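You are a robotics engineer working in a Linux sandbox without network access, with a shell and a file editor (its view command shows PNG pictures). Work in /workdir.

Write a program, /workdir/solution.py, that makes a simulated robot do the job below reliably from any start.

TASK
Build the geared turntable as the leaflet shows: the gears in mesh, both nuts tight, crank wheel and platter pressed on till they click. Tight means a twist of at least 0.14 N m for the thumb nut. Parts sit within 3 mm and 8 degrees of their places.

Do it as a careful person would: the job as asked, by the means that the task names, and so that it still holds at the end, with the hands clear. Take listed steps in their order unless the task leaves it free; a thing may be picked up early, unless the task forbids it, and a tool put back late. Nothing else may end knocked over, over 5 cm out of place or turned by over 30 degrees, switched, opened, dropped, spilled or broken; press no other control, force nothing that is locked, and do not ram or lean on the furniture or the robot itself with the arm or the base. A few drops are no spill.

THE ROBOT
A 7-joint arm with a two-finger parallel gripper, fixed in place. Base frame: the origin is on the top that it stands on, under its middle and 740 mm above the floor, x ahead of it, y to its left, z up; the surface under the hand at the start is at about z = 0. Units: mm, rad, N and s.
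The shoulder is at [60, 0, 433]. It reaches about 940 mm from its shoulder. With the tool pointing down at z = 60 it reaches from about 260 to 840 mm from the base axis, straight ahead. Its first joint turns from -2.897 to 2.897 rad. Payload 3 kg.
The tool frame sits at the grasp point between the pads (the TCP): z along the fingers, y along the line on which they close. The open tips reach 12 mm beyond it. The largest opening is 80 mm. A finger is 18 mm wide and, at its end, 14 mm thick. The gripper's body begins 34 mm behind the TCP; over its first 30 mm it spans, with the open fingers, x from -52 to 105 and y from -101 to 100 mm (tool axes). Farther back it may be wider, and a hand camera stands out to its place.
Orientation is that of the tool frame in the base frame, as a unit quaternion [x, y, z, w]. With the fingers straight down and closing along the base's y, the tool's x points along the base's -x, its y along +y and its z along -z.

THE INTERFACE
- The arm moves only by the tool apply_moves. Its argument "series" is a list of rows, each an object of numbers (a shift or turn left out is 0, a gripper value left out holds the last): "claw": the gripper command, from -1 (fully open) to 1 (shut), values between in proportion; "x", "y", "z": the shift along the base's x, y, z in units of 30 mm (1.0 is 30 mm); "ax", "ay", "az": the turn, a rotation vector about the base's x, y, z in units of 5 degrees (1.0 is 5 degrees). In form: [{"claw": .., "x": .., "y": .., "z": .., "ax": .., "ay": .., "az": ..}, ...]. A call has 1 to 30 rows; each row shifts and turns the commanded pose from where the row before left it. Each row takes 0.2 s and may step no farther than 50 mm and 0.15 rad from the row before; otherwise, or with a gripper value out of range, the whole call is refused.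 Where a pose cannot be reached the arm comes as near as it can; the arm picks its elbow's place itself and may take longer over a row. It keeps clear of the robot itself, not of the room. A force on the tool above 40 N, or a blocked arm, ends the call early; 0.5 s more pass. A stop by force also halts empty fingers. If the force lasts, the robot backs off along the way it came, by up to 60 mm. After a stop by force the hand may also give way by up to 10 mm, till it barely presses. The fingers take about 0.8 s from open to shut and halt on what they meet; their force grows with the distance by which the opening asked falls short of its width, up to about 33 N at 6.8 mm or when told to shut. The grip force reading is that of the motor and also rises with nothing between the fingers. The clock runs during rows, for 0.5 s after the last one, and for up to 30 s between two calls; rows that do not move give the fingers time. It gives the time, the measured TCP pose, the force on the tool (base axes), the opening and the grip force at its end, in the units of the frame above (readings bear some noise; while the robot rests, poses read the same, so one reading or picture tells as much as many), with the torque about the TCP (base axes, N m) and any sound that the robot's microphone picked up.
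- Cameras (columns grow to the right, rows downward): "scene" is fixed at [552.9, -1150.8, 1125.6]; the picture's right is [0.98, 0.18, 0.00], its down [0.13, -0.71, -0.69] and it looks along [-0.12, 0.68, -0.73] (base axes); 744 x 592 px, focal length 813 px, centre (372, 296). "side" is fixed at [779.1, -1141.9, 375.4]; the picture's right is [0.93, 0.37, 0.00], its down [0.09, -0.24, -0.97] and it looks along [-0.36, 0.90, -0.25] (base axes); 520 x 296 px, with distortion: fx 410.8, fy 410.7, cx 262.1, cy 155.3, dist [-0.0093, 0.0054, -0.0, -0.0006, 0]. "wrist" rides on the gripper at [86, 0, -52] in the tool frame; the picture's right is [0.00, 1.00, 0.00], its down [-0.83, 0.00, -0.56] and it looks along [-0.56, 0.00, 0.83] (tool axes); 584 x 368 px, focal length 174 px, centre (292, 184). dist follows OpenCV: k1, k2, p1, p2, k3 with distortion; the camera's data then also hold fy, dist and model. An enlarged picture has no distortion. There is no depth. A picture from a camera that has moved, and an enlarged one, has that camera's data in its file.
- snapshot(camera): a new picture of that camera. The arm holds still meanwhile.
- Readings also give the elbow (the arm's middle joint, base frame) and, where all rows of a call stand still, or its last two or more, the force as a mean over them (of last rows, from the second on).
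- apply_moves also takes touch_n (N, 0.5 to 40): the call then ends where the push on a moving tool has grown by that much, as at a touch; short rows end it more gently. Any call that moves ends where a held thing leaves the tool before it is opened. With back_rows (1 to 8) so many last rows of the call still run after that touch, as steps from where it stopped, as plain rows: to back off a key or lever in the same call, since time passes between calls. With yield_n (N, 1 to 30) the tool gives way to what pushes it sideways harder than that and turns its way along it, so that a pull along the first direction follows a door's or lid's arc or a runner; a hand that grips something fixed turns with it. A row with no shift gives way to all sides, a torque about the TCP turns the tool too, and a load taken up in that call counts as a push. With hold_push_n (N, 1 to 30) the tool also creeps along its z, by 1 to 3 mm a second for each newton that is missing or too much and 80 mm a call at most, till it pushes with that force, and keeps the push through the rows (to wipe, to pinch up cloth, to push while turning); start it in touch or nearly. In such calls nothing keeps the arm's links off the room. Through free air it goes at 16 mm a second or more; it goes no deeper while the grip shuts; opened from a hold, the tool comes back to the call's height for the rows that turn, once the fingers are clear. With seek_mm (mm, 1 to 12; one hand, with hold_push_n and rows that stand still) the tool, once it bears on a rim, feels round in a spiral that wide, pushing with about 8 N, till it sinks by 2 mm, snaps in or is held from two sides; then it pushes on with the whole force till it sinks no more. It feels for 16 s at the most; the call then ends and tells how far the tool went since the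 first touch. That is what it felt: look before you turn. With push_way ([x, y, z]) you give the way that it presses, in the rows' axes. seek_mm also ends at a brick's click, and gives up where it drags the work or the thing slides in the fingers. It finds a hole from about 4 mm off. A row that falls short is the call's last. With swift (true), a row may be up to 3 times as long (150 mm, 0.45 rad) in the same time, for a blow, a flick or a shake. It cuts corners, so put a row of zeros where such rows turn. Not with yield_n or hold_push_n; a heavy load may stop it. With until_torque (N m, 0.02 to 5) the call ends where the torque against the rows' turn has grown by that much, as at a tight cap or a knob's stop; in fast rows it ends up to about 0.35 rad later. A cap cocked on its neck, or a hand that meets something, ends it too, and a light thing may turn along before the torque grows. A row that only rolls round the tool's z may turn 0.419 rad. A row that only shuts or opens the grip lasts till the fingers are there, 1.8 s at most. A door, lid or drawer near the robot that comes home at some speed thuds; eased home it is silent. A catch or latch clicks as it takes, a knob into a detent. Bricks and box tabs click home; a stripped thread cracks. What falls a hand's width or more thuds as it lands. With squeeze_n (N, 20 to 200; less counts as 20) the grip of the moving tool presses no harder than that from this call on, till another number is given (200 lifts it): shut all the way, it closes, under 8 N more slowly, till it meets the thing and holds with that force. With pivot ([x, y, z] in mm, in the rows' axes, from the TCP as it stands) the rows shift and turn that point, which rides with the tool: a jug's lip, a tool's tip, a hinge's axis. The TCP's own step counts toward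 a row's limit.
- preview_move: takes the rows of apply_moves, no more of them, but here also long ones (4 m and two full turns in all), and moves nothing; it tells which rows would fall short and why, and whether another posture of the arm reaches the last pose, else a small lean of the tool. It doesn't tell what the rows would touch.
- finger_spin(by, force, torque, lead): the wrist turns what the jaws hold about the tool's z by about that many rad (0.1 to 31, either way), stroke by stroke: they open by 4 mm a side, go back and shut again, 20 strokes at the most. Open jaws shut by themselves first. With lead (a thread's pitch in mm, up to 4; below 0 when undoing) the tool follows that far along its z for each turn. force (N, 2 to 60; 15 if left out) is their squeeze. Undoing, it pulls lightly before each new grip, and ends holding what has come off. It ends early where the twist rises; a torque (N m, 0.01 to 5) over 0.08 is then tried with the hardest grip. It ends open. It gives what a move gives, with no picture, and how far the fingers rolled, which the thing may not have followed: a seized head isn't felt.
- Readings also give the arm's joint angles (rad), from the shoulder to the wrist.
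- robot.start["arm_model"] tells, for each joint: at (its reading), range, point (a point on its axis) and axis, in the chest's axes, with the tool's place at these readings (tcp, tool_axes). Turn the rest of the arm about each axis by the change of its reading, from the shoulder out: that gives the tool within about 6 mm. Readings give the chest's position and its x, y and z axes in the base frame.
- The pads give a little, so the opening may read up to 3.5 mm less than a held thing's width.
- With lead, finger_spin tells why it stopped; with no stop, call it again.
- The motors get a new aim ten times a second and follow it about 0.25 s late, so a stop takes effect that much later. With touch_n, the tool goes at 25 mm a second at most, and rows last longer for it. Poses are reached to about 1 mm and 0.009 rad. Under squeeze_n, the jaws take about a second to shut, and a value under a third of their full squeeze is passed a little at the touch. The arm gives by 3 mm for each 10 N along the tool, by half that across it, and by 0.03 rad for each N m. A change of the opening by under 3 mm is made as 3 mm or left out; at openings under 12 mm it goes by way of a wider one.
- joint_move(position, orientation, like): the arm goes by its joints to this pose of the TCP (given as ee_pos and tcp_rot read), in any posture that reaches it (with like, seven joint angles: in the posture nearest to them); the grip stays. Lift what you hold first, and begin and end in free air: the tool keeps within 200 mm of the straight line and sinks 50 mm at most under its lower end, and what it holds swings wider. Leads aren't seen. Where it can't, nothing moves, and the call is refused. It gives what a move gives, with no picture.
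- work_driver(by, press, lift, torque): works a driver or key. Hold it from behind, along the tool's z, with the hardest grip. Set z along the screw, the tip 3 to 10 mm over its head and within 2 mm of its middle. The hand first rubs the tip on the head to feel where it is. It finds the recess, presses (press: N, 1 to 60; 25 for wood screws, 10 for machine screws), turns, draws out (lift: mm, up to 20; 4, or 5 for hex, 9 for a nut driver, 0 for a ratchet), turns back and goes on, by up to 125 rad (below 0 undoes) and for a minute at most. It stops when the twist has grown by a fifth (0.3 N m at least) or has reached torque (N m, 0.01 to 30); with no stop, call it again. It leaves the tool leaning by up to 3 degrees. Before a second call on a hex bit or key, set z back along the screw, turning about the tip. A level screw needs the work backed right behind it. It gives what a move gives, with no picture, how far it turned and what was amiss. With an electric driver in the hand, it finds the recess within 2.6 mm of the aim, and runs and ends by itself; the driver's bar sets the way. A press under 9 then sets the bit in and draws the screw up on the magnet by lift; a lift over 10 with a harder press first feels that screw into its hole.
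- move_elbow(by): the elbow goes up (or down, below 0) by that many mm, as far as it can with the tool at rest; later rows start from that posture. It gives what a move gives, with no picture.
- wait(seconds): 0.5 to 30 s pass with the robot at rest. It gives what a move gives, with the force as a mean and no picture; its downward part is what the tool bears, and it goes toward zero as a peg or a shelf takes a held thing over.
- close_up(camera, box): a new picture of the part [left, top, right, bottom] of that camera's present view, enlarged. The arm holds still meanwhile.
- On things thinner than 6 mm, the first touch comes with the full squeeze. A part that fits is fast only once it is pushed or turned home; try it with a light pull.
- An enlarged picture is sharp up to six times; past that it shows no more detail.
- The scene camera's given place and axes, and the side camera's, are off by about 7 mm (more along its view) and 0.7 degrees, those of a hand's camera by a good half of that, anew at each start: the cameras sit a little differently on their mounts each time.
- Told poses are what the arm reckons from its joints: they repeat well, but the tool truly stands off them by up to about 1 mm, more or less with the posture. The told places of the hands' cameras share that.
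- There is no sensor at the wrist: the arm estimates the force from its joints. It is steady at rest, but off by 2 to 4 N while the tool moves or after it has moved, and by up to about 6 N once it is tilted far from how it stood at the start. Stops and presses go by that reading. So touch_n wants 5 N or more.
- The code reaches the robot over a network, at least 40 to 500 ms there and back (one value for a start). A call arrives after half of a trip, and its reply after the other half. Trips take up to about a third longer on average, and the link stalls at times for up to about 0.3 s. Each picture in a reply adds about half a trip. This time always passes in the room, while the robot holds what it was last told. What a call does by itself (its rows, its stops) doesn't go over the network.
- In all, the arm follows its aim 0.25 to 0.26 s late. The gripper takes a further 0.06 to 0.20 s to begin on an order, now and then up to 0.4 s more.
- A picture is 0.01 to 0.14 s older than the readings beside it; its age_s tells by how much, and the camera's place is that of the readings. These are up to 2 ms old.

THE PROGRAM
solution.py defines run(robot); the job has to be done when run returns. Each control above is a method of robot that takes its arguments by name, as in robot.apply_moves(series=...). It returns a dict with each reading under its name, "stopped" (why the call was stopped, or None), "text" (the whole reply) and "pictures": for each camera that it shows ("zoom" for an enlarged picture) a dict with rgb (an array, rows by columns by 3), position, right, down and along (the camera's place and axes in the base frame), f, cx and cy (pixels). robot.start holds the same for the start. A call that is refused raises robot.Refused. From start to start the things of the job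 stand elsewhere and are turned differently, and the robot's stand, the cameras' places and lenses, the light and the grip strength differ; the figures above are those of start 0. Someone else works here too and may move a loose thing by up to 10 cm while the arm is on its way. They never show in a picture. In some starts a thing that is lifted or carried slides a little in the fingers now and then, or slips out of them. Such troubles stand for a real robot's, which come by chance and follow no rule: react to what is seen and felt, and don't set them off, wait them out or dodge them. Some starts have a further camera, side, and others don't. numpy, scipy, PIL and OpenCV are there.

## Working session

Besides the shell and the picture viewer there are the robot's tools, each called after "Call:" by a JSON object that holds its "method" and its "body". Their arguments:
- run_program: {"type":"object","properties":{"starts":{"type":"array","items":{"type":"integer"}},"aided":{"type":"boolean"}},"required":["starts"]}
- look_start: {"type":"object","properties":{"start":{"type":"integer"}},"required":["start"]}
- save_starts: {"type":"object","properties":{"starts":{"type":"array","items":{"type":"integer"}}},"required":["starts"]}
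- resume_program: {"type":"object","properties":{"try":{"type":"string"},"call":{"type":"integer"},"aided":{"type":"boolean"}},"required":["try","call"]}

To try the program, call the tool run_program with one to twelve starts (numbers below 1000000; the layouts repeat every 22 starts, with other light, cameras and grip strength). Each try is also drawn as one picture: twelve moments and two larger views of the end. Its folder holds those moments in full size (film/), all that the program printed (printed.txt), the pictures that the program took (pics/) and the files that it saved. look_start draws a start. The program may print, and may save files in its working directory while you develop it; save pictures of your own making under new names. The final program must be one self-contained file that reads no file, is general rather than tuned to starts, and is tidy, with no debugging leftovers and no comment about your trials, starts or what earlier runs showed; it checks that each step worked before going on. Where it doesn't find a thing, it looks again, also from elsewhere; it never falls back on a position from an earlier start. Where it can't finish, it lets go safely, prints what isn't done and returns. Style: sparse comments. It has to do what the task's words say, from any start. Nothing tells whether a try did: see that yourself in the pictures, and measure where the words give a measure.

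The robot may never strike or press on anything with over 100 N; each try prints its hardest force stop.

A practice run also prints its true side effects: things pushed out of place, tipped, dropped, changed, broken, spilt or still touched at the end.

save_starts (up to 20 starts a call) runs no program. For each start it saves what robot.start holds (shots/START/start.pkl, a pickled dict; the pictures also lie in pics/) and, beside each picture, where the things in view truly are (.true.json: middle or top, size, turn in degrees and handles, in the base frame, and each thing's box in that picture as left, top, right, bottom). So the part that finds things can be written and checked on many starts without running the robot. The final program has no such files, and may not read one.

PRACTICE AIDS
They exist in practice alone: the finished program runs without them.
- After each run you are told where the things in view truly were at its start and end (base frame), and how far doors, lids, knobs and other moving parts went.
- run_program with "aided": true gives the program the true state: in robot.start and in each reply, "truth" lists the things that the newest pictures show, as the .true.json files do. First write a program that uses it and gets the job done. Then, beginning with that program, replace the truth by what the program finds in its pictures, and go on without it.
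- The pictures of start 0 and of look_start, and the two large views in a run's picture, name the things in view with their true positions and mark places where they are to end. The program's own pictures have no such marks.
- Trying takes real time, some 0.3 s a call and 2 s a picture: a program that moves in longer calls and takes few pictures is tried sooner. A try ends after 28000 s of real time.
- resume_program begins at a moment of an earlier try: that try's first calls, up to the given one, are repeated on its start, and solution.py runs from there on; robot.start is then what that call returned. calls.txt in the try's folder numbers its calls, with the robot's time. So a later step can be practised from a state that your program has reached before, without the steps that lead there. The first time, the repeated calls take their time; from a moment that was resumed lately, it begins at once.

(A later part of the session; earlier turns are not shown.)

```bash
cd /workdir; cat src/c_parts.py; cat src/d_site.py
```

```text
# ---------------------------------------------------------------- parts

@dataclass
class Grip:
    """Height of the TCP on the part, the part's width there, and the turns and offsets that are allowed."""
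    z: float
    width: float
    turn: float = 0.0
    period: float = 0.0
    slides: tuple = (0,)
    shifts: tuple = (0,)
    cost: float = 0.0


@dataclass(eq=False)
class Kind:
    """Solids are upright cylinders (x, radius, low, high); walls are those whose sides show as edges."""
    name: str
    colour: str
    solids: list
    edges: np.ndarray
    walls: list
    period: float
    grips: list

    def __post_init__(self):
        self.height = max(high for _, _, _, high in self.solids)
        self.radius = max(abs(x) + r for x, r, _, _ in self.solids)
        self.hull = np.vstack([circle(r, z, x, 16)[:, :3] for x, r, *zs in self.solids for z in zs])


def teeth(count, z, phase=0.0):
    tip, root = count + 2.0, count - 2.4
    flanks = [(count - 1.4, 1.45, -0.05), (count + 0.8, 1.0, -0.4)] if count > 12 else [(10.7, 1.2, 0.1), (13.0, 0.9, -0.42)]
    tooth = [(r, s * half, z, *unit([1, s * slant, 0])) for r, half, slant in flanks for s in (-1, 1)]
    tooth = np.vstack([tooth, [tip, 0, z, 0, 1, 0], circle(root, z, count=2 * count)[1]])
    return np.vstack([moved(tooth, flat_pose(0, 0, 0, phase + 2 * PI * k / count)) for k in range(count)])


def hexagon(top):
    def corners(radius, z):
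        return np.array([at_height(radius * level(a), z) for a in (np.arange(6) + 0.5) * PI / 3])
    return polygon(corners(4.6, top), 1.5)


def tube(name, colour, radius, bore, height, grip_z, shifts=(0,)):
    body = [(0, radius, 0, height)]
    return Kind(name, colour, body, np.vstack([circle(radius, height), circle(bore, height)]), body, 0,
                [Grip(grip_z, 2 * radius, slides=(0, -3, 3), shifts=shifts)])


WIDE_SLIDES = (0, -6, 6, -11, 11, -15, 15)
WHEEL_GRIP = Grip(13.5, 51.6, 7.5 * DEG, 15 * DEG, WIDE_SLIDES, cost=12)
BEARING = tube("thrust bearing", "neutral", 9.5, 4.2, 7, 13.3, (0, -7, 7, -14, 14))
SHORT_SPACER = tube("short spacer", "neutral", 7, 4.2, 16, 18)
LONG_SPACER = tube("long spacer", "green", 7, 4.2, 25, 23.5)
PILLAR = tube("pillar", "neutral", 7, 3.3, 35, 30)
NUT = Kind("thumb nut", "gold", [(0, 7.5, 0, 2), (0, 9.6, 2, 11)], np.vstack([circle(9.53, 11), circle(3.3, 11)]),
           [(0, 9.7, 2, 11)], 0, [Grip(13.7, 19.4, slides=(0, -3, 3), shifts=(0, -7, 7, -14, 14))])
DRIVE_GEAR = Kind("drive gear", "red", [(0, 14, 0, 8), (0, 7, 8, 36), (0, 5.3, 36, 47)],
                  np.vstack([teeth(12, 8), hexagon(47)]), [(0, 7, 8, 36)], 60 * DEG, [Grip(32, 14)])
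DOUBLE_GEAR = Kind("double gear", "gold", [(0, 26, 0, 8), (0, 14, 8, 17)],
                   np.vstack([teeth(24, 8), teeth(12, 17, 22.5 * DEG), circle(4.2, 17)]), [],
                   30 * DEG, [Grip(21.5, 27.2, 7.5 * DEG, 30 * DEG), WHEEL_GRIP])
PLATTER_GEAR = Kind("platter gear", "blue", [(0, 26, 0, 8), (0, 7, 8, 18), (0, 5.3, 18, 29)],
                    np.vstack([teeth(24, 8), hexagon(29)]), [(0, 7, 8, 18)], 60 * DEG, [Grip(21.5, 14), WHEEL_GRIP])
CRANK = Kind("crank wheel", "red", [(0, 10, 0, 12), (0, 23.6, 12, 20), (16, 4.5, 20, 39)],
             circle(23.5, 20), [(16, 4.5, 20, 38)], 2 * PI, [Grip(22, 48, slides=WIDE_SLIDES)])
PLATTER = Kind("platter", "blue", [(0, 10, 0, 12), (0, 28.6, 12, 19.4), (0, 26, 19, 20)],
               np.vstack([circle(28.5, 19.4), circle(26, 20)]), [], 0, [Grip(22, 58, slides=WIDE_SLIDES)])
BRIDGE_HOLES = [(s * x, r) for x, r in ((18.25, 4.5), (54.75, 7.6), (92.75, 3.5)) for s in (-1, 1)]
BRIDGE = Kind("bridge", "neutral", [(x, 13, 0, 6) for x in np.linspace(-90, 90, 19)],
              np.vstack([rectangle(6 * UP, 103, 13, 6)] + [circle(r, 6, x, 16) for x, r in BRIDGE_HOLES]), [],
              PI, [Grip(11, 26, 0, PI, (0, -10, 10, -20, 20), (0, -7, 7, -14, 14))])
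SMALL_KINDS = [BEARING, SHORT_SPACER, LONG_SPACER, PILLAR, NUT, DRIVE_GEAR, DOUBLE_GEAR, PLATTER_GEAR, CRANK, PLATTER]


@dataclass(eq=False)
class Thing:
    kind: Kind
    pose: Pose
    merit: float = 0.0

    @property
    def middle(self):
        return self.pose(UP * self.kind.height / 2)

    def surround(self, margin):
        """Points that frame the thing in a picture."""
        return (self.pose(self.kind.hull)[:, None] + margin * np.vstack([np.eye(3), -np.eye(3)])).reshape(-1, 3)

    def distance(self, points):
        """How far each point is outside the thing; below zero inside."""
        p, solids = self.pose.local(points)[..., None, :], np.array(self.kind.solids, float)
        sideways = np.hypot(p[..., 0] - solids[:, 0], p[..., 1]) - solids[:, 1]
        return np.maximum(sideways, np.maximum(solids[:, 2] - p[..., 2], p[..., 2] - solids[:, 3])).min(-1)


def in_hand_shape(points, width):
    """Which points (tool axes) lie within the fingers or the gripper's body."""
    x, y, z = abs(points[..., 0]), abs(points[..., 1]) - width / 2, points[..., 2]
    out = np.clip(-0.7 * (z + 5), 0, 12)
    return ((x < 10.5) & (y > out - 0.5) & (y < 15.5 + out) & (z < TIP + 0.5)) | ((z < -33) & (x < 22))


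def outline(view, thing, others=()):
    """The thing's edge samples, in its own axes, that the camera can see."""
    eye, rows = thing.pose.local(view.camera.p), [thing.kind.edges]
    for x, radius, low, high in thing.kind.walls:
        way, span = eye[:2] - (x, 0), np.arange(low + 1.5, high - 1, 1.5)
        if norm(way) > 1.5 * radius:
            for side in (-1, 1):
                foot = radius * level(bearing_of(way) + side * np.arccos(radius / norm(way))) + (x, 0, 0)
                rows.append(np.array([np.r_[at_height(foot, z), UP] for z in span]).reshape(-1, 6))
            rows.append(circle(radius, low, x)[::2])
    edges = np.vstack(rows)
    points = thing.pose(edges[:, :3])
    ways = view.camera.p - points
    rays = points[:, None] + (ways / norm(ways, axis=1)[:, None])[:, None] * np.geomspace(0.8, 110, 36)[:, None]
    hidden = np.any([(other.distance(rays) < (-0.2 if other is thing else 0.5)).any(1) for other in (thing, *others)], 0)
    if view.tool:
        hidden |= in_hand_shape(view.tool.local(rays), view.width).any(1)
    return edges[~hidden & view.shows(points, 4)]


def nudged(pose, change, frame):
    """The pose shifted and turned about its own origin, both along the axes of frame."""
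    return Pose(pose.p + frame @ change[:3], turn(frame @ change[3:]) @ pose.R)


def grid_of(*axes):
    return np.array(list(itertools.product(*axes)), float)


def steps(half, step):
    return np.arange(-(half // step), half // step + 1) * step


def refine(views, thing, freedom, frame=np.eye(3), others=(), reaches=(1.2, 0.7, 0.4)):
    """Fits the pose to the edges nearby; freedom gives how far each of the six changes may be expected to go."""
    freedom, x = np.array(freedom, float), np.zeros(6)
    for reach in reaches:
        now, found = Thing(thing.kind, nudged(thing.pose, x * freedom, frame)), []
        for view in views:
            edges, scale = outline(view, now, others), view.scale(now.middle)
            if len(edges) > 5:
                places, normals, sound = nearest_edges(view, moved(edges, now.pose), max(2.0, reach * scale))
                found.append((view, edges[sound, :3], places[sound], normals[sound] / (0.5 + 0.08 * scale)))

        def residuals(y):
            pose = nudged(thing.pose, y * freedom, frame)
            misses = np.concatenate([[0]] + [((view.project(pose(p)) - q) * n).sum(1) for view, p, q, n in found])
            return np.r_[np.sign(misses) * np.sqrt(np.log1p(misses ** 2)), y]
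        x = least_squares(residuals, x, method="lm", max_nfev=120, ftol=1e-4).x
    fitted = Thing(thing.kind, nudged(thing.pose, x * freedom, frame))
    seen = [(view, moved(edges, fitted.pose)) for view in views for edges in [outline(view, fitted, others)] if len(edges)]
    total = sum(len(edges) * agreement(view, ridges(view, 1 + 0.08 * view.scale(fitted.middle)), edges)[0] for view, edges in seen)
    fitted.merit = total / max(sum(len(edges) for _, edges in seen), 0.3 * len(thing.kind.edges))
    return fitted


def match(view, thing, shifts, turns, freedom, frame=np.eye(3), others=()):
    """Tries all shifts and turns on the picture's edges, then refines the best few."""
    field, trials = ridges(view, max(1.0, 0.45 * view.scale(thing.middle))), []
    shifts = shifts @ frame.T
    for twist in turns:
        turned = Thing(thing.kind, nudged(thing.pose, np.r_[0, 0, 0, twist], frame))
        edges = outline(view, turned, others)
        if len(edges) > 5:
            scores = agreement(view, field, moved(edges, turned.pose), shifts)
            for _ in range(2):
                best = np.argmax(scores)
                trials.append((scores[best], turned.pose.shifted(shifts[best])))
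                scores[norm(shifts - shifts[best], axis=1) < 2] = -1
    trials.sort(key=lambda trial: -trial[0])
    fits = [refine([view], Thing(thing.kind, pose), freedom, frame, others)
            for score, pose in trials[:4] if score >= 0.8 * trials[0][0]]
    return max(fits, key=lambda fit: fit.merit, default=Thing(thing.kind, thing.pose))


def yaws_of(kind):
    """Turns about the axis that cover the part's symmetry."""
    step = {CRANK: 4 * DEG, DRIVE_GEAR: 4 * DEG}.get(kind, 2.5 * DEG)
    return grid_of([0], [0], np.arange(0, max(kind.period, step / 2), step))


def match_standing(view, thing, spread=7.0):
    """The exact place of a part that stands on the table."""
    shifts = grid_of(steps(spread, 0.8), steps(spread, 0.8), [0])
    turns = grid_of([0], [0], steps(4 * DEG, 0.4 * DEG)) if thing.kind is BRIDGE else yaws_of(thing.kind)
    return match(view, thing, shifts, turns, [3, 3, 0.1, 0, 0, 0.1 * (thing.kind.period > 0)])


# ---------------------------------------------------------------- base and leaflet

PLATE_TOP = 10.0
MARKS = {"red": np.array([-54.75, -34.5, PLATE_TOP]), "blue": np.array([54.75, -34.5, PLATE_TOP])}


def patch(x0, x1, y0, y1, z, step):
    x, y = np.meshgrid(np.arange(x0 + step / 2, x1, step), np.arange(y0 + step / 2, y1, step))
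    return np.stack([x.ravel(), y.ravel(), np.full(x.size, z)], 1)


def frame_around(a, b, z, step):
    """Points on the outline of a rectangle with half sides a and b."""
    x, y = np.arange(-a, a, step), np.arange(-b, b, step)
    return np.array([(u, s * b, z) for u in x for s in (-1, 1)] + [(s * a, u, z) for u in y for s in (-1, 1)], float)


def blobs(mask, least=4):
    """Pixel lists of the connected patches of a soft mask."""
    count, labels, stats, _ = cv2.connectedComponentsWithStats((mask > 0.5).astype(np.uint8))
    found = []
    for k in range(1, count):
        x, y, w, h, area = stats[k]
        if area >= least:
            found.append(np.argwhere(labels[y:y + h, x:x + w] == k)[:, ::-1] + (x, y))
    return found


def mark_places(view, colour):
    """Middles of the patches that have the size and shape of a mark on the plate."""
    places = []
    for pixels in blobs(colours(view)[colour]):
        points = view.on_plane(pixels, PLATE_TOP)
        (x, y), sides, _ = cv2.minAreaRect(points[:, :2].astype(np.float32))
        if 18 < max(sides) < 40 and min(sides) < 13:
            places.append(np.array([x, y, PLATE_TOP]))
    return places


def find_base(view):
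    """The base's pose, from its two marks on a dark plate that has table all round it."""
    masks = colours(view)
    plate, around = patch(-104, 104, -28, 34, PLATE_TOP, 8), frame_around(124, 54, 0, 8)
    best, best_score = None, 1.0
    for red, blue in itertools.product(mark_places(view, "red"), mark_places(view, "blue")):
        if abs(norm(blue - red) - 109.5) < 12:
            R = about_z(bearing_of(blue - red))
            pose = Pose(at_height((red + blue) / 2 + R @ [0, 34.5, 0], 0), R)
            score = sample(masks["neutral"], view.project(pose(plate))).mean() + sample(masks["wood"], view.project(pose(around))).mean()
            if score > best_score:
                best, best_score = pose, score
    return best


POSTS = [(-92.75, 63.8), (-54.75, 43.0), (-18.25, 55.0), (18.25, 55.0), (54.75, 43.0), (92.75, 63.8)]
MARK_EDGES = np.vstack([rectangle(middle, 15, 2.5, 2.0) for middle in MARKS.values()])
TIP_EDGES = np.vstack([circle(2.0 if abs(x) > 90 else 2.5, z, x, 12) for x, z in POSTS])
PLATE_EDGES = rectangle(8.7 * UP, 111.5, 39.6, 5, corner=6)
BASE = Kind("base", "neutral",
            [(x, 3 if abs(x) > 90 else 4, PLATE_TOP, z) for x, z in POSTS] + [(x, 42, 0, 8.5) for x in steps(75, 25)],
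            np.vstack([MARK_EDGES, TIP_EDGES, PLATE_EDGES]), [], 2 * PI, [])


def calibrate(views, base):
    """Solves for the hand camera's mount and the base's pose from several views of the base."""
    def unpack(x):
        mount = WRIST_MOUNT @ Pose(x[:3], turn(x[3:6]))
        for view in views:
            view.camera = view.tool @ mount
        return mount, flat_pose(*x[6:])

    def solve(misses, x):
        def residuals(y):
            return np.r_[misses(unpack(y)[1]), y[:3] / 8, y[3:6] / 0.015, y[8] / 3]
        return least_squares(residuals, x, loss="cauchy", f_scale=0.8, x_scale="jac").x

    x = np.r_[np.zeros(6), base.p, base.yaw]
    unpack(x)
    seen = [(view, MARKS[colour], view.project(place)) for view in views for colour in MARKS
            for place in mark_places(view, colour)
            if norm(place - base(MARKS[colour])) < 22 and view.shows(box_around(place, 17, 10, 10)[[0, 4, 8, 12]]).all()]
    if len(seen) < 5:
        raise Trouble("the base's marks are not seen")
    x = solve(lambda pose: np.concatenate([(v.project(pose(p)) - uv) / 4 for v, p, uv in seen]), x)
    both = np.vstack([MARK_EDGES, TIP_EDGES])
    for model, reach in ((MARK_EDGES, 5), (MARK_EDGES, 3), (both, 4), (both, 2.5), (both, 2)):
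        pose = unpack(x)[1]
        found = [nearest_edges(view, moved(model, pose), reach) for view in views]

        def misses(pose):
            points = pose(model[:, :3])
            return np.concatenate([((v.project(points) - q) * n).sum(1)[ok] for v, (q, n, ok) in zip(views, found)])
        x = solve(misses, x)
    mount, base = unpack(x)
    if np.median(abs(misses(base))) > 0.8 or norm(x[:3]) > 15:
        raise Trouble("the hand camera's calibration does not fit")
    return mount, base


BOARD_HALF, BOARD_RISE = 210.0, np.array([0.0, 0.454, 0.891])


def clear_of_hand(view, points):
    """Which points are in the picture and not behind the open fingers."""
    if view.tool is None:
        return view.shows(points)
    x, y, z = np.moveaxis(view.tool.local(points) - WRIST_MOUNT.p, -1, 0)
    return view.shows(points) & (z > 0) & ((x > -1.05 * z) | ((abs(y) < 0.5 * z) & (x > -2.5 * z)))


def find_leaflet(views, base):
    """The middle of the board's lower edge: a pale border with table beside and in front of it."""
    def border(inset):
        foot = [(x, 0, 0) + inset * (BOARD_RISE if inset > 0 else np.array([0, 1, 0])) for x in np.arange(-200, 201, 20)]
        return np.array(foot + [(s * (BOARD_HALF - inset), 0, 0) + h * BOARD_RISE for s in (-1, 1) for h in range(10, 100, 12)])

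    def merits(trials):
        c, s = np.cos(trials[:, 2:]), np.sin(trials[:, 2:])
        inner, outer = (base(np.dstack([trials[:, :1] + c * x - s * y, trials[:, 1:2] + s * x + c * y, z + 0 * c]))
                        for x, y, z in (border(5).T, border(-6).T))
        total, count = 0, 20
        for view in views:
            seen, wood = clear_of_hand(view, inner) & clear_of_hand(view, outer), colours(view)["wood"]
            step = sample(wood, view.project(outer)) - sample(wood, view.project(inner))
            total, count = total + (step * seen).sum(1), count + seen.sum(1)
        return total / count

    best = np.array([0, 230, 0])
    for trials in (grid_of(steps(260, 10), steps(90, 6), steps(24 * DEG, 2 * DEG)),
                   grid_of(steps(16, 2), steps(8, 1), steps(2 * DEG, 0.4 * DEG))):
        scores = merits(best + trials)
        best = best + trials[scores > scores.max() - 0.01].mean(0)
    return base @ flat_pose(best[0], best[1], 0, best[2]) if scores.max() > 0.35 else None


def extent(points, way):
    along = points @ np.array([way, np.cross(UP, way)]).T
    return (along.max(0) + along.min(0)) / 2, along.max(0) - along.min(0)


def colour_fits(kind, share):
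    if kind is PLATTER:
        return share["blue"] > 0.08 and share["neutral"] > 0.25
    return share[kind.colour] > 0.35


def sight(view, kind, pixels):
    """The pose in which the part's silhouette covers these pixels, and by how many mm it misses them."""
    floor = 12.0 if kind is BRIDGE else 0.0
    plane = floor + kind.height / 2
    points = view.on_plane(pixels, plane)
    place, yaw = at_height(points.mean(0), floor), 0.0
    way = unit(at_height(place - view.camera.p + 0.01, 0))
    hull = kind.hull[:64] if kind is CRANK else kind.hull
    if kind is BRIDGE:
        way = np.linalg.svd(points - points.mean(0), full_matrices=False)[2][0]
        yaw = bearing_of(way)
    middle, size = extent(points, way)
    for _ in range(2):
        model_middle, model_size = extent(view.on_plane(view.project(flat_pose(*place, yaw)(hull)), plane), way)
        place = place + (middle - model_middle) @ np.array([way, np.cross(UP, way)])
    return flat_pose(*place, yaw), abs(size - model_size) * (0.6, 1)


def spots(view):
    """A soft mask of what is darker or paler than the table round it."""
    light = np.clip(tints(view)[..., 2] * 70 - 150, 0, 255).astype(np.uint8)
    return ramp(abs(light - cv2.medianBlur(light, 2 * int(view.f / 14) + 1).astype(float)) / 70, 0.08, 0.22)


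def sightings(view):
    """Patches on the table that have the colour and the size of a part; the small grey ones may show by shade alone."""
    masks, found = colours(view), []
    layers = [masks[k] for k in ("red", "green", "blue", "gold", "neutral")] + [1 - masks["wood"], spots(view)]
    for layer, pixels in ((layer, pixels) for layer in layers for pixels in blobs(layer, 8)):
        place = view.on_plane(pixels.mean(0), 10)
        scale, span = view.scale(place), np.ptp(view.on_plane(pixels, 10), axis=0).max()
        if not 9 < span < 230 or place[2] > 11 or pixels.min() < 1 or (pixels.max(0) > view.size - 2).any():
            continue
        rim = cv2.convexHull(pixels.astype(np.int32))[:, 0]
        inside = np.zeros(view.size[::-1], np.uint8)
        cv2.fillConvexPoly(inside, rim, 1)
        gap = cv2.distanceTransform(1 - inside, cv2.DIST_L2, 3)
        around = masks["wood"][(gap > 1 + 1.5 * scale) & (gap < 3 + 5 * scale)].mean()
        share = {k: mask[inside > 0].mean() for k, mask in masks.items()}
        for kind in SMALL_KINDS + [BRIDGE]:
            shade = kind in (BEARING, SHORT_SPACER) and layer is layers[-1] and share["neutral"] + share["wood"] > 0.8
            if around > 0.5 and (shade or colour_fits(kind, share)):
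                pose, miss = sight(view, kind, pixels)
                slack = 3.0 + 1.5 / scale + 0.12 * kind.radius + 6 * (kind is BRIDGE)
                merit = around * np.exp(-0.5 * (norm(miss) / slack) ** 2) * (0.6 if shade else 1)
                if merit > 0.07 and clear_of_hand(view, pose.p):
                    found.append(Thing(kind, pose, merit))
    return sorted(found, key=lambda thing: -thing.merit)
```

```bash
cd /workdir; cat src/b_view.py; cat dev/trace.py dev/keep.py dev/main1.py dev/lg.py dev/ed.py dev/data.py
```

```text
# ---------------------------------------------------------------- pictures

WRIST_MOUNT = Pose(np.array([86.3, 0.0, -52.0]),
                   np.array([[0, -0.8271, -0.5621], [1, 0, 0], [0, -0.5621, 0.8271]]))


class View:
    """A picture with the pose of its camera (axes: right, down, along)."""

    def __init__(self, picture, camera, tool=None, width=80.0):
        self.rgb = picture["rgb"]
        self.f = picture["f"]
        self.centre = np.array([picture["cx"], picture["cy"]]) - 0.5
        self.size = np.array(self.rgb.shape[1::-1])
        self.camera, self.tool, self.width = camera, tool, width
        self.smooth = cv2.GaussianBlur(self.rgb.astype(np.float32), (0, 0), 0.8)
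        self.tone = 20 * np.sqrt(self.smooth + 6)

    def project(self, points):
        d = self.camera.local(points)
        return d[..., :2] / np.maximum(d[..., 2:], 1.0) * self.f + self.centre

    def on_plane(self, pixels, z):
        uv = (np.asarray(pixels, float) - self.centre) / self.f
        ray = np.concatenate([uv, np.ones(uv.shape[:-1] + (1,))], -1) @ self.camera.R.T
        return self.camera.p + ray * ((z - self.camera.p[2]) / np.minimum(ray[..., 2:], -0.02))

    def shows(self, points, margin=0):
        uv = self.project(points)
        return np.all((uv >= margin) & (uv <= self.size - 1 - margin), axis=-1)

    def scale(self, point):
        """Pixels per mm at that point."""
        return self.f / max(self.camera.local(point)[2], 1.0)


def sample(image, pixels):
    """Values of an image at any array of pixel places; zero outside."""
    flat = pixels.reshape(-1, 2).astype(np.float32)
    grid = np.pad(flat, ((0, -len(flat) % 1024), (0, 0))).reshape(-1, 1024, 2)
    values = cv2.remap(image, grid[..., 0], grid[..., 1], cv2.INTER_LINEAR)
    return values.reshape((-1,) + image.shape[2:])[:len(flat)].reshape(pixels.shape[:-1] + image.shape[2:])


def fixed_view(picture):
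    u, _, vt = np.linalg.svd(np.array([picture[k] for k in ("right", "down", "along")]).T)
    return View(picture, Pose(np.array(picture["position"], float), u @ vt))


def tints(view):
    """Per pixel: red over green, blue over green and brightness, all as logarithms."""
    r, g, b = np.log(view.smooth + 10).transpose(2, 0, 1)
    return np.dstack([r - g, b - g, (r + g + b) / 3])


def wood_tint(tint):
    """The tint of the table top: the commonest of the wooden ones."""
    t = tint[::3, ::3].reshape(-1, 3)
    wooden = t[(t[:, 0] - t[:, 1] > 0.24) & (t[:, 0] - t[:, 1] < 0.85) & (t[:, 0] > 0) & (t[:, 0] < 0.4) & (t[:, 2] > 3.9)]
    if len(wooden) < 50:
        return np.array([0.15, -0.27, 5.1])
    middle = np.median(wooden, axis=0)
    for _ in range(3):
        near = wooden[norm((wooden - middle) * [1, 1, 0.2], axis=1) < 0.1]
        middle = np.median(near, axis=0) if len(near) else middle
    return middle


def ramp(x, low, high):
    return np.clip((x - low) / (high - low), 0, 1).astype(np.float32)


def colours(view):
    """Soft masks of the kit's colours, judged against the table top in the same picture."""
    if not hasattr(view, "masks"):
        tint = tints(view)
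        u, v, light = (tint - wood_tint(tint)).transpose(2, 0, 1)
        red = ramp(u, 0.14, 0.3) * ramp(u + v, 0.08, 0.28)
        green = ramp(u, -0.3, -0.5) * ramp(v, 0.3, 0.15)
        blue = ramp(v, 0.42, 0.62)
        gold = ramp(v, -0.16, -0.32) * (1 - red) * (1 - green)
        plain = (1 - red) * (1 - green) * (1 - blue) * (1 - gold)
        neutral = plain * np.maximum(ramp(light, -0.6, -0.95), ramp(v - u, 0.17, 0.3))
        view.masks = dict(red=red, green=green, blue=blue, gold=gold, neutral=neutral, wood=plain - neutral)
    return view.masks


class Eyes:
    """Takes pictures; the hand camera's mount is corrected once it has been calibrated."""

    def __init__(self, robot, arm):
        self.robot, self.arm = robot, arm
        self.mount = WRIST_MOUNT
        self.wrist = View(robot.start["pictures"]["wrist"], None)
        self.fixed = {name: fixed_view(p) for name, p in robot.start["pictures"].items() if name != "wrist"}

    def enlarge(self, name, whole, points):
        low, high = np.zeros(2), whole.size
        if points is not None:
            uv = whole.project(points) + 0.5
            low, high = np.clip(uv.min(0), 0, whole.size), np.clip(uv.max(0), 0, whole.size)
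            half = np.maximum(high - low, whole.size / 6) / 2
            middle = np.clip((low + high) / 2, half, whole.size - half)
            low, high = middle - half, middle + half
        box = [int(round(v)) for v in (*low, *high)]
        return self.robot.close_up(camera=name, box=box)["pictures"]["zoom"]

    def look(self, points=None):
        """A picture from the hand that holds these points."""
        self.wrist.camera = self.arm.pose @ self.mount
        return View(self.enlarge("wrist", self.wrist, points), self.wrist.camera, self.arm.pose, self.arm.width)

    def look_from(self, name, points=None):
        return fixed_view(self.enlarge(name, self.fixed[name], points))


def box_around(p, radius, low, high):
    return np.array([(p[0] + radius * np.cos(a), p[1] + radius * np.sin(a), z)
                     for a in np.arange(8) * PI / 4 for z in (low, high)])


# ---------------------------------------------------------------- edges

def circle(radius, z, x=0.0, count=None):
    """Edge samples: each row holds a point and the edge's direction there."""
    a = np.linspace(0, 2 * PI, count or int(np.clip(5 * radius, 16, 72)), endpoint=False)
    c, s, o = np.cos(a), np.sin(a), np.zeros_like(a)
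    return np.stack([x + radius * c, radius * s, z + o, -s, c, o], 1)


def polygon(corners, step, corner=1.5):
    rows = []
    for a, b in zip(corners, np.roll(corners, -1, 0)):
        length = norm(b - a)
        inset = min(0.25, corner / length)
        count = int(max(1, round(length / step)))
        rows += [np.r_[a + s * (b - a), unit(b - a)] for s in (np.linspace(inset, 1 - inset, count) if count > 1 else [0.5])]
    return np.array(rows)


def rectangle(middle, a, b, step, corner=1.5):
    return polygon(middle + np.array([(-a, -b, 0), (a, -b, 0), (a, b, 0), (-a, b, 0)]), step, corner)


def moved(edges, pose):
    return np.hstack([pose(edges[:, :3]), edges[:, 3:] @ pose.R.T])


def image_edges(view, edges):
    """Pixel places and unit normals of edge samples."""
    uv = view.project(edges[..., :3])
    t = view.project(edges[..., :3] + 0.05 * edges[..., 3:]) - uv
    t /= np.maximum(norm(t, axis=-1)[..., None], 1e-9)
    return uv, np.stack([t[..., 1], -t[..., 0]], -1)


def grain(view):
    if not hasattr(view, "noise"):
        view.noise = float(np.median(norm(np.diff(view.tone[::2], axis=1), axis=2))) + 0.15
    return view.noise


def nearest_edges(view, edges, reach):
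    """Searches across each edge sample; gives the places found, the normals and which ones are sound."""
    uv, n = image_edges(view, edges)
    offsets = np.arange(-reach - 1, reach + 1.01, 0.5)
    line = uv[:, None] + n[:, None] * offsets[None, :, None]
    profile = sum(sample(view.tone, line + k * n[:, None, ::-1] * (1, -1)) for k in (-1.5, 0, 1.5)) / 3
    slope, offsets = norm(profile[:, 2:] - profile[:, :-2], axis=2), offsets[1:-1]
    peak = (slope[:, 1:-1] >= slope[:, :-2]) & (slope[:, 1:-1] > slope[:, 2:])
    merit = np.sqrt(slope[:, 1:-1]) * peak * np.exp(-0.5 * (offsets[1:-1] / reach) ** 2)
    i, k = np.arange(len(uv)), np.argmax(merit, 1) + 1
    a, b, c = slope[i, k - 1], slope[i, k], slope[i, k + 1]
    offset = offsets[k] + 0.25 * np.clip((a - c) / np.minimum(a - 2 * b + c, -1e-6), -1, 1)
    sound = peak[i, k - 1] & (b > 2 * grain(view)) & view.shows(edges[:, :3], reach + 3)
    return uv + n * offset[:, None], n, sound


def ridges(view, blur):
    """Thin edges as a field of doubled angles, about 1 long on an edge and spread by blur pixels."""
    if not hasattr(view, "thin"):
        gx, gy = (cv2.Sobel(view.tone, cv2.CV_32F, *d, scale=0.125) for d in ((1, 0), (0, 1)))
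        a, b = (cv2.GaussianBlur(v.sum(2), (0, 0), 0.7) for v in (gx * gx - gy * gy, 2 * gx * gy))
        power, angle = np.hypot(a, b), np.arctan2(b, a) / 2
        grid, step = np.dstack(np.meshgrid(*map(np.arange, view.size))), np.dstack([np.cos(angle), np.sin(angle)])
        crest = (power >= sample(power, grid + step)) & (power > sample(power, grid - step))
        view.thin = np.dstack([a, b]) * (crest / (power + (2 * grain(view)) ** 2))[..., None]
    return cv2.GaussianBlur(view.thin.astype(np.float32), (0, 0), blur) * 2.5 * blur


def agreement(view, field, edges, shifts=np.zeros((1, 3))):
    """For each shift, how well the edge samples lie on edges of the picture (0 to about 1)."""
    nx, ny = image_edges(view, edges)[1].T
    found = sample(field, view.project(edges[None, :, :3] + shifts[:, None]))
    return np.clip(found[..., 0] * (nx * nx - ny * ny) + found[..., 1] * 2 * nx * ny, -0.3, 1).mean(1)
import traceback,time,sys
def trace(cls,name,fmt):
    f=getattr(cls,name)
    def g(self,*a,**k):
        r=f(self,*a,**k)
        try: t=fmt(self,r,*a,**k)
        except Exception as e: t='FMT '+repr(e)
        if t: LOG(t)
        return r
    setattr(cls,name,g)
LOGS=[];B=[None];TRUTH=[None];NC=[0]
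class Proxy:
    def __init__(s,r): s.r=r; s.start=r.start; s.Refused=r.Refused
    def __getattr__(s,n):
        def g(**k):
            NC[0]+=1; x=getattr(s.r,n)(**k)
            if x.get('pictures'): TRUTH[0]=x.get('truth')
            if n=='preview_move' and 'every row is in reach' not in x['text']: LOG('    preview '+x['text'][:170].replace('\n',' ')+f" q{np.round(B[0].arm.reply['joint angles'],2)}")
            return x
        return g
def LOG(t): LOGS.append(f"[{B[0].arm.reply['time']:.0f} c{NC[0]} v{len(SAVED)}] {t}")
def pv(P): return f'{P.p.round(1)} t{np.degrees(np.arcsin(P.R[:2,2])).round(1)} y{P.yaw/DEG:.1f}'
def tru(t):
    if not TRUTH[0]: return ''
    c=[e for e in TRUTH[0] if t.kind.name in e['name']]
    if not c: return ' T none'
    e=min(c,key=lambda e:norm(e['centre']-t.middle))
    return f" Terr{(t.middle-e['centre']).round(1)} y{e['yaw']:.0f} t{e['tilt']}"
KEYS={'stops so far','stopped','text','time','ee_pos','tcp_rot','wrist_force','mean force','torque','gripper_width','grasp_force','joint angles','elbow','pictures','truth','chest position','chest axes',"joints allow a turn about the tool's z of"}
def on_call(s,r,name,**k):
    x={a:b for a,b in r.items() if a not in KEYS and not a.startswith('stopped')}
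    st=r['stopped'] and r['stopped'].replace('the force on the tool changed by as much as was asked','touch').replace('stopped in ','').split('; the commanded')[0][:150]
    if st or x or name!='apply_moves': return f"   {sys._getframe(3).f_code.co_name}/{sys._getframe(4).f_code.co_name} {name if name!='apply_moves' else ''} {st} {x or ''} p{s.pose.p} F{s.force.round()} w{s.width}"
trace(Arm,'call',on_call)
def on_look(s,v,*a):
    b=B[0];keep(sys._getframe(2).f_code.co_name,v,held=b.held and (b.held.kind.name,b.held.pose.p,b.held.pose.R),truth=TRUTH[0],base=b.room.base and (b.room.base.pose.p,b.room.base.pose.R),built=[(t.kind.name,t.pose.p,t.pose.R) for t in b.room.built],call=NC[0],loose=[(t.kind.name,t.pose.p,t.pose.R) for t in b.room.loose])
trace(Eyes,'look',on_look)
def ti(s,*a):
    Exception.__init__(s,*a); LOG('TROUBLE '+str(a[0])[:200]+' @'+'<'.join(f.name for f in traceback.extract_stack()[::-1][1:12] if f.name not in('g','run','<module>','_run_code','_run_module_as_main')))
Trouble.__init__=ti
trace(Bench,'calibrate',lambda s,r:f'CAL {(WRIST_MOUNT.inverse()@s.eyes.mount).p} {turn_of((WRIST_MOUNT.inverse()@s.eyes.mount).R)*1e3} base {pv(s.room.base.pose)}')
trace(Bench,'survey',lambda s,r:f'SURVEY leaflet {s.room.leaflet and s.room.leaflet.p.round()} n={len(s.room.loose)} '+' '.join(f'{t.kind.name[:3]}{t.kind.name.split()[-1][:2]}:{t.merit:.2f}' for t in s.room.loose))
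trace(Bench,'line_up',lambda s,r,k:f'LINEUP {k.name} {pv(r[0].pose)} m{r[0].merit:.2f} lean{norm(split(r[1].pose.R)[1])/DEG:.0f} plain{r[1].plain}'+tru(r[0]))
trace(Bench,'seen_in_hand',lambda s,r,*a,**k:f'  hand {pv(r.pose)} m{r.merit:.2f} was {s.held.pose.p.round(1)} w{s.arm.width}'+tru(Thing(r.kind,s.arm.pose@r.pose)))
trace(Bench,'set_aside',lambda s,r:f'ASIDE')
trace(Builder,'recover',lambda s,r:f'RECOVERED')
def fb(s,r,spread):
    c=s.room.base.pose.inverse()@r.pose; return f'  base{spread} {c.p[:2].round(2)} {c.yaw/DEG:.2f} m{r.merit:.2f}'
trace(Builder,'fit_base',fb)
trace(Builder,'lower',lambda s,r,z,**k:f'  lower {z}: {s.above(z):.1f} F{s.push():.0f}')
trace(Builder,'seek',lambda s,r,w:f'  SEEK foot{s.above(0):.1f} F{s.push():.0f}')
trace(Builder,'press',lambda s,r,z,f,*a:f'  press {z:.1f}: {s.above(z):.1f} F{s.push():.0f}/{f:.0f}')
trace(Builder,'stroke',lambda s,r:f'  STROKE {r:.2f} z{s.arm.pose.p[2]}')
trace(Builder,'turn_in',lambda s,r,a:f'  TURNIN foot{s.above(0):.1f}')
trace(Builder,'tighten',lambda s,r:f'  TIGHT {r}')
trace(Builder,'inspect',lambda s,r,st:f'INSPECT {st.kind.name} '+(f'{(s.room.base.pose.local(r.pose.p)-[st.x,0,st.z]).round(2)} y{r.pose.yaw/DEG:.1f} m{r.merit:.2f}'+tru(r) if r else 'None'))
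def dump(b):
    open('log.txt','w').write('\n'.join(LOGS)+'\n')
    r=b.room
    pickle.dump(dict(views=SAVED,base=r.base and (r.base.pose.p,r.base.pose.R),mount=(b.eyes.mount.p,b.eyes.mount.R),leaflet=r.leaflet and (r.leaflet.p,r.leaflet.R),
        loose=[(t.kind.name,t.pose.p,t.pose.R) for t in r.loose],built=[(t.kind.name,t.pose.p,t.pose.R) for t in r.built]),open('data.pkl','wb'))
import pickle
SAVED=[]
np.set_printoptions(precision=2,suppress=True,linewidth=200)
def keep(tag,v,**k):
    SAVED.append(dict(tag=tag,rgb=cv2.imencode('.png',v.rgb)[1],f=v.f,cx=v.centre[0]+.5,cy=v.centre[1]+.5,tool=None if v.tool is None else (v.tool.p,v.tool.R),cam=(v.camera.p,v.camera.R),width=v.width,**k)); return v
def revive(robot):
    robot.start['pictures']={n:robot.snapshot(camera=n)['pictures'][n] for n in('wrist','scene')}
_run=run;_bi=Builder.__init__
def bi(s,robot): _bi(s,robot); B[0]=s
Builder.__init__=bi
def run(robot):
    try: _run(Proxy(robot))
    except Exception: print(traceback.format_exc()[-600:])
    print(len(B[0].room.built),'built; troubles',sum('TROUBLE' in l for l in LOGS),'t',B[0].arm.reply['time'])
    dump(B[0])
import sys,re
run=sys.argv[1]; pat=sys.argv[2] if len(sys.argv)>2 else 'TROUBLE'
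lo,hi=(map(int,sys.argv[3].split('-')) if len(sys.argv)>3 else (0,1e9))
for l in open(f'/workdir/runs/{run}/log.txt'):
    l=re.sub(r",? ?'stops so far': '[^']*'","",l.rstrip())
    if re.search(r"\S+/\S+  None \{\}",l): continue
    l=l.replace('it sank and bears again, or is held from two sides','sank').replace("'the tool went since the first touch': ",'').replace('the twist at the wrist rose to the torque asked for','twist').replace('the torque grew by the amount asked','torque')
    m=re.match(r'\[(\d+) c(\d+)',l)
    if m and lo<=int(m[2])<=hi and re.search(pat,l): print(re.sub(' +',' ',l)[:190])
def sub(p,old,new,cnt=1):
    s=open(p).read(); assert old in s,(p,old[:60]); open(p,'w').write(s.replace(old,new,cnt))
def span(p,a,b,new):
    s=open(p).read(); i=s.index(a); j=s.index(b,i) if b else len(s); open(p,'w').write(s[:i]+new+s[j:])
A,B_,C,D,E_,F,G,H=['/workdir/src/'+n for n in 'a_core.py b_view.py c_parts.py d_site.py e_plan.py f_bench.py g_build.py h_run.py'.split()]
import sys; sys.path.insert(0,'/workdir/dev')
from lib import *
import pickle,json,glob
from sheet import sheet
np.set_printoptions(precision=2,suppress=True,linewidth=200)
K={k.name:k for k in SMALL_KINDS+[BRIDGE]}
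class Lazy:
    def __init__(s,es,mount): s.es,s.mount=es,mount
    def __len__(s): return len(s.es)
    def tags(s,*t): return [i for i,e in enumerate(s.es) if e['tag'] in t]
    def __getitem__(s,i):
        e=s.es[i]; mount=s.mount
        tool=None if e['tool'] is None else Pose(*e['tool'])
        cam=Pose(*e['cam']) if tool is None or mount is None else tool@mount
        v=View(dict(rgb=cv2.imdecode(e['rgb'],1),f=e['f'],cx=e['cx'],cy=e['cy']),cam,tool,e.get('width',80)); v.tag=e['tag']; v.e=e; v.truth=e.get('truth')
        v.held=e.get('held') and Thing(K[e['held'][0]],Pose(*e['held'][1:]))
        v.base=e.get('base') and Thing(BASE,Pose(*e['base'])); v.built=[Thing(K[n],Pose(p,R)) for n,p,R in e.get('built',[])]
        return v
def load(path):
    if not path.endswith('.pkl'): path='/workdir/runs/'+path+'/data.pkl'
    d=pickle.load(open(path,'rb')); d['views']=Lazy(d['views'],Pose(*d['mount']) if 'mount' in d else None)
    if d.get('base'): d['base']=Pose(*d['base'])
    return d
def draw(v,pts,col=(0,255,255),im=None,r=0):
    im=v.rgb.copy() if im is None else im
    for u in v.project(np.asarray(pts)[...,:3]).reshape(-1,2):
        if abs(u).max()<5000: cv2.circle(im,(int(round(u[0])),int(round(u[1]))),r,col,-1)
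    return im
```

```bash
cd /workdir; for s in 1 8 9 12 13 11 3; do echo "== $s"; python3 dev/lg.py 030_start$s 'STROKE|TIGHT|TROUBLE|finger_spin' | sed -E 's/\[([0-9]+) c([0-9]+) v[0-9]+\] +STROKE (\S+) z.*/\3/' | tr '\n' ' ' | sed 's/ \[/\n[/g' | head -12 | cut -c1-260; done
```

```text
== 1
[737 c626 v192] drive_home/build finger_spin None {'fingers rolled': 18.5, 'strokes': 7} p[ 449.5 -125.4 67.1] F[ 1. -1. 0.] w29.8
[796 c627 v192] drive_home/build finger_spin None {'fingers rolled': 15.708, 'strokes': 6} p[ 449.6 -124.1 64.7] F[-1. -2. -1.] w29.8
[829 c628 v192] drive_home/build finger_spin twist {'fingers rolled': 3.211, 'strokes': 4} p[ 448.6 -124.6 63.9] F[ 0. -0. 0.] w29.8 0.10 0.11 0.12 0.15 0.15 0.13 0.11 0.13 0.12
[1061 c915 v194] TIGHT False
[1072 c916 v194] drive_home/build finger_spin twist {'fingers rolled': 0.297, 'strokes': 2} p[ 448.3 -124.7 64.1] F[-0. -1. -1.] w30.8 0.18 0.08
[1139 c991 v196] TIGHT False
[1151 c992 v196] drive_home/build finger_spin twist {'fingers rolled': 0.314, 'strokes': 2} p[ 448.8 -124.5 64.3] F[ 0. -1. -1.] w30.8 0.17 0.09 0.15 0.12 0.13 0.11 0.11 0.10
[1356 c1246 v198] TIGHT False
[1383 c1247 v198] drive_home/build finger_spin twist {'fingers rolled': 3.351, 'strokes': 4} p[ 448.9 -125.1 64.6] F[-0. -2. 0.] w30.8 0.16 0.13 0.15 0.14 0.14 0.15 0.15 0.10 0.12
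[1611 c1531 v200] TIGHT False
[1665 c1532 v200] drive_home/build finger_spin twist {'fingers rolled': 4.346, 'strokes': 7} p[ 448.2 -124.7 64.3] F[-1. -1. -1.] w29.8
[1671 c1537 v200] TROUBLE the thumb nut does not get to its seat @build 0.14 0.19 0.15 0.14 0.13 0.14 0.13 0.15 0.13
== 8
[688 c584 v180] drive_home/build finger_spin None {'fingers rolled': 18.85, 'strokes': 7} p[546.2 360.7 69.1] F[ 4. -0. -0.] w30.8
[756 c585 v180] drive_home/build finger_spin None {'fingers rolled': 18.85, 'strokes': 7} p[546. 360.6 67.3] F[ 2. -0. 0.] w29.8
[799 c586 v180] drive_home/build finger_spin twist {'fingers rolled': 3.054, 'strokes': 5} p[546.1 360.2 68.4] F[ 2. -2. 2.] w30.4 0.08 0.15 0.12 0.09 0.07 0.07
[956 c780 v182] TIGHT False
[968 c781 v182] drive_home/build finger_spin twist {'fingers rolled': 0.384, 'strokes': 2} p[546.5 361. 66.2] F[ 3. -1. 1.] w30.8 0.15 0.08 0.12 0.07
[1076 c915 v184] TIGHT False
[1089 c916 v184] drive_home/build finger_spin twist {'fingers rolled': 0.384, 'strokes': 2} p[545.7 360.5 65.9] F[ 3. -1. 3.] w29.8 0.14 0.10 0.12 0.17 0.13 0.13 0.10 0.16 0.11
[1315 c1200 v186] TIGHT False
[1384 c1201 v186] drive_home/build finger_spin twist {'fingers rolled': 9.495, 'strokes': 10} p[546.6 361.1 65.8] F[1. 0. 1.] w29.8 0.10 0.11 0.10 0.05
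[1492 c1335 v188] TIGHT False
[1503 c1336 v188] drive_home/build finger_spin twist {'fingers rolled': 0.035, 'strokes': 2} p[546.6 361.6 66.1] F[ 3. -2. 1.] w29.8
[1509 c1341 v188] TROUBLE the thumb nut does not get to its seat @build 0.13 0.12 0.14 0.11 0.13 0.06
== 9
[840 c735 v221] drive_home/build finger_spin None {'fingers rolled': 18.326, 'strokes': 7} p[643. 170.1 68. ] F[ 2. 1. -1.] w30.7
[909 c736 v221] drive_home/build finger_spin None {'fingers rolled': 18.85, 'strokes': 7} p[642.6 169.8 65.6] F[ 2. -0. -2.] w29.8
[954 c737 v221] drive_home/build finger_spin twist {'fingers rolled': 4.259, 'strokes': 5} p[642.9 169.4 65.7] F[ 2. 0. -1.] w29.8 0.09 0.08 0.04
[1052 c846 v223] TIGHT False
[1068 c847 v223] drive_home/build finger_spin twist {'fingers rolled': 1.222, 'strokes': 2} p[641.7 168.2 64.1] F[ 1. 1. -2.] w30.7 0.16 0.11 0.15 0.09 0.06
[1210 c1014 v225] TIGHT False
[1223 c1015 v225] drive_home/build finger_spin twist {'fingers rolled': 0.384, 'strokes': 2} p[642.5 167.9 64.1] F[ 2. -1. -1.] w29.8 0.13 0.07
[1288 c1090 v227] TIGHT False
[1326 c1091 v227] drive_home/build finger_spin twist {'fingers rolled': 6.318, 'strokes': 5} p[642.1 168. 65.1] F[ 2. -0. -1.] w29.8 0.06 0.08
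[1393 c1167 v229] TIGHT False
[1453 c1168 v229] drive_home/build finger_spin twist {'fingers rolled': 8.988, 'strokes': 8} p[642.8 168. 64.4] F[ 1. -0. 0.] w29.8
[1459 c1173 v229] TROUBLE the thumb nut does not get to its seat @build 0.14 0.14 0.09 0.10 0.08
== 12
[134 c106 v62] TROUBLE the arm was stopped (stopped in row 4: the held thing left the tool; the commanded pose is now the measured one) @move<travel<thread_on<build
[747 c501 v159] TROUBLE the part is not where it was gripped @check_hold<thread_on<build
[1179 c740 v221] drive_home/build finger_spin None {'fingers rolled': 19.373, 'strokes': 7} p[169.4 355.8 66.8] F[ 2. 1. -0.] w29.8
[1258 c741 v221] drive_home/build finger_spin twist {'fingers rolled': 18.5, 'strokes': 8} p[170.8 355.8 64.2] F[-0. 1. 0.] w29.8 0.14 0.13 0.12 0.10 0.18 0.19 0.12 0.11 0.07
[1604 c1027 v223] TIGHT False
[1666 c1028 v223] drive_home/build finger_spin None {'fingers rolled': 16.232, 'strokes': 6} p[170.6 355.4 63.5] F[-0. 2. -0.] w30.9
[1726 c1029 v223] drive_home/build finger_spin None {'fingers rolled': 10.455, 'strokes': 6} p[170.8 355.4 62.8] F[-0. 2. 1.] w29.8 0.16 0.12 0.18 0.14 0.08 0.12 0.07 0.13 0.10
[2074 c1315 v225] TIGHT False
[2144 c1316 v225] drive_home/build finger_spin twist {'fingers rolled': 10.018, 'strokes': 9} p[170.8 354.4 63.5] F[ 0. 1. -1.] w29.8 0.15 0.18 0.16 0.17 0.18
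[2351 c1484 v227] TIGHT True
[2469 c1523 v237] drive_home/build finger_spin None {'fingers rolled': 19.024, 'strokes': 7} p[171.2 541.1 65.7] F[0. 1. 0.] w29.8
[2529 c1524 v237] drive_home/build finger_spin None {'fingers rolled': 15.708, 'strokes': 6} p[170.8 540.6 64.6] F[ 1. 1. -1.] w29.8
== 13
[752 c638 v197] drive_home/build finger_spin None {'fingers rolled': 18.675, 'strokes': 7} p[356.3 178.1 67.3] F[-0. 1. 0.] w29.8
[811 c639 v197] drive_home/build finger_spin None {'fingers rolled': 15.708, 'strokes': 6} p[356.4 176.1 66. ] F[-1. 1. 1.] w29.8
[844 c640 v197] drive_home/build finger_spin twist {'fingers rolled': 3.211, 'strokes': 4} p[355.5 176.3 65.2] F[0. 1. 1.] w29.8 0.07 0.11 0.07
[936 c748 v200] TIGHT False
[948 c749 v200] drive_home/build finger_spin twist {'fingers rolled': 0.297, 'strokes': 2} p[355.9 176.4 65.4] F[2. 1. 2.] w30.8 0.14 0.18 0.12 0.13 0.09 0.11 0.12 0.19 0.07
[1186 c1035 v202] TIGHT False
[1245 c1036 v202] drive_home/build finger_spin None {'fingers rolled': 12.409, 'strokes': 7} p[355.1 176.5 65.1] F[1. 0. 1.] w30.8
[1268 c1037 v202] drive_home/build finger_spin twist {'fingers rolled': 1.03, 'strokes': 2} p[355. 176.5 64.1] F[0. 1. 1.] w29.8 0.12 0.13 0.10 0.12 0.12 0.13 0.21 0.18 0.09
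[1503 c1322 v204] TIGHT False
[1566 c1323 v204] drive_home/build finger_spin twist {'fingers rolled': 4.084, 'strokes': 9} p[355.5 176.7 65.5] F[-0. 0. 1.] w29.8 0.16 0.07
[1634 c1398 v206] TIGHT False
[1646 c1399 v206] drive_home/build finger_spin twist {'fingers rolled': 0.035, 'strokes': 2} p[354.8 176.4 65.2] F[0. 0. 3.] w29.8
== 11
[971 c626 v187] drive_home/build finger_spin None {'fingers rolled': 18.326, 'strokes': 7} p[358.4 227.8 67. ] F[-1. -0. -2.] w29.8
[1030 c627 v187] drive_home/build finger_spin None {'fingers rolled': 15.708, 'strokes': 6} p[358. 225.8 63.8] F[-0. 0. -1.] w29.8
[1096 c628 v187] drive_home/build finger_spin None {'fingers rolled': 10.978, 'strokes': 7} p[357.9 225.4 63.5] F[-2. 1. 0.] w29.8 0.20 0.10 0.20 0.14 0.24 0.23
[1321 c829 v190] TIGHT True
[1430 c865 v200] drive_home/build finger_spin None {'fingers rolled': 18.326, 'strokes': 7} p[543.9 228.1 67.3] F[-1. 0. -0.] w29.8
[1489 c866 v200] drive_home/build finger_spin None {'fingers rolled': 15.708, 'strokes': 6} p[544.1 228.8 65.8] F[-2. 0. -0.] w29.8
[1551 c867 v200] drive_home/build finger_spin None {'fingers rolled': 8.36, 'strokes': 7} p[543.4 228.4 65.8] F[-1. -1. -1.] w29.8 0.13 0.07
[1639 c942 v202] TIGHT False
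[1719 c943 v202] drive_home/build finger_spin None {'fingers rolled': 14.12, 'strokes': 9} p[543.8 227.8 65.6] F[-2. -0. -1.] w30.9
[1785 c944 v202] drive_home/build finger_spin None {'fingers rolled': 15.202, 'strokes': 7} p[544. 228. 65.5] F[-2. -1. -1.] w29.8
[1813 c945 v202] drive_home/build finger_spin twist {'fingers rolled': 3.595, 'strokes': 4} p[543.7 228.1 65.6] F[-2. 0. -0.] w29.8 0.15 0.08
[1901 c1020 v204] TIGHT False
== 3
[86 c98 v56] TROUBLE the part is not where it was gripped @check_hold<pick<fetch<build
[821 c721 v219] TROUBLE the thumb nut is no longer there @pick<fetch<build
[933 c768 v235] drive_home/build finger_spin None {'fingers rolled': 18.5, 'strokes': 7} p[ 444.9 -124.4 66.1] F[ 0. -1. 0.] w29.8
[993 c769 v235] drive_home/build finger_spin None {'fingers rolled': 15.708, 'strokes': 6} p[ 445.4 -126.1 62.9] F[ 0. -1. -0.] w29.8
[1052 c770 v235] drive_home/build finger_spin twist {'fingers rolled': 8.849, 'strokes': 6} p[ 445.2 -123.2 63. ] F[-0. -1. -1.] w29.8 0.17 0.14 0.19 0.04 0.12 0.14 0.14 0.14 0.10
[1306 c1061 v238] TIGHT False
[1370 c1062 v238] drive_home/build finger_spin None {'fingers rolled': 4.904, 'strokes': 9} p[ 443.9 -121.5 63.8] F[-0. -1. 0.] w29.8 0.12 0.06
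[1442 c1138 v240] TIGHT False
[1515 c1139 v240] drive_home/build finger_spin None {'fingers rolled': 7.645, 'strokes': 8} p[ 450.7 -120.9 64. ] F[-1. -1. 0.] w50.8 0.12 0.10 0.14 0.18 0.19 0.09 0.08 0.08 0.12
[1770 c1430 v243] TIGHT False
[1782 c1431 v243] drive_home/build finger_spin twist {'fingers rolled': 0.192, 'strokes': 2} p[ 450.1 -125.2 63.9] F[ 0. -1. -0.] w30.8 0.16 0.12 0.15 0.09 0.09 0.07
[1952 c1626 v245] TIGHT False
```

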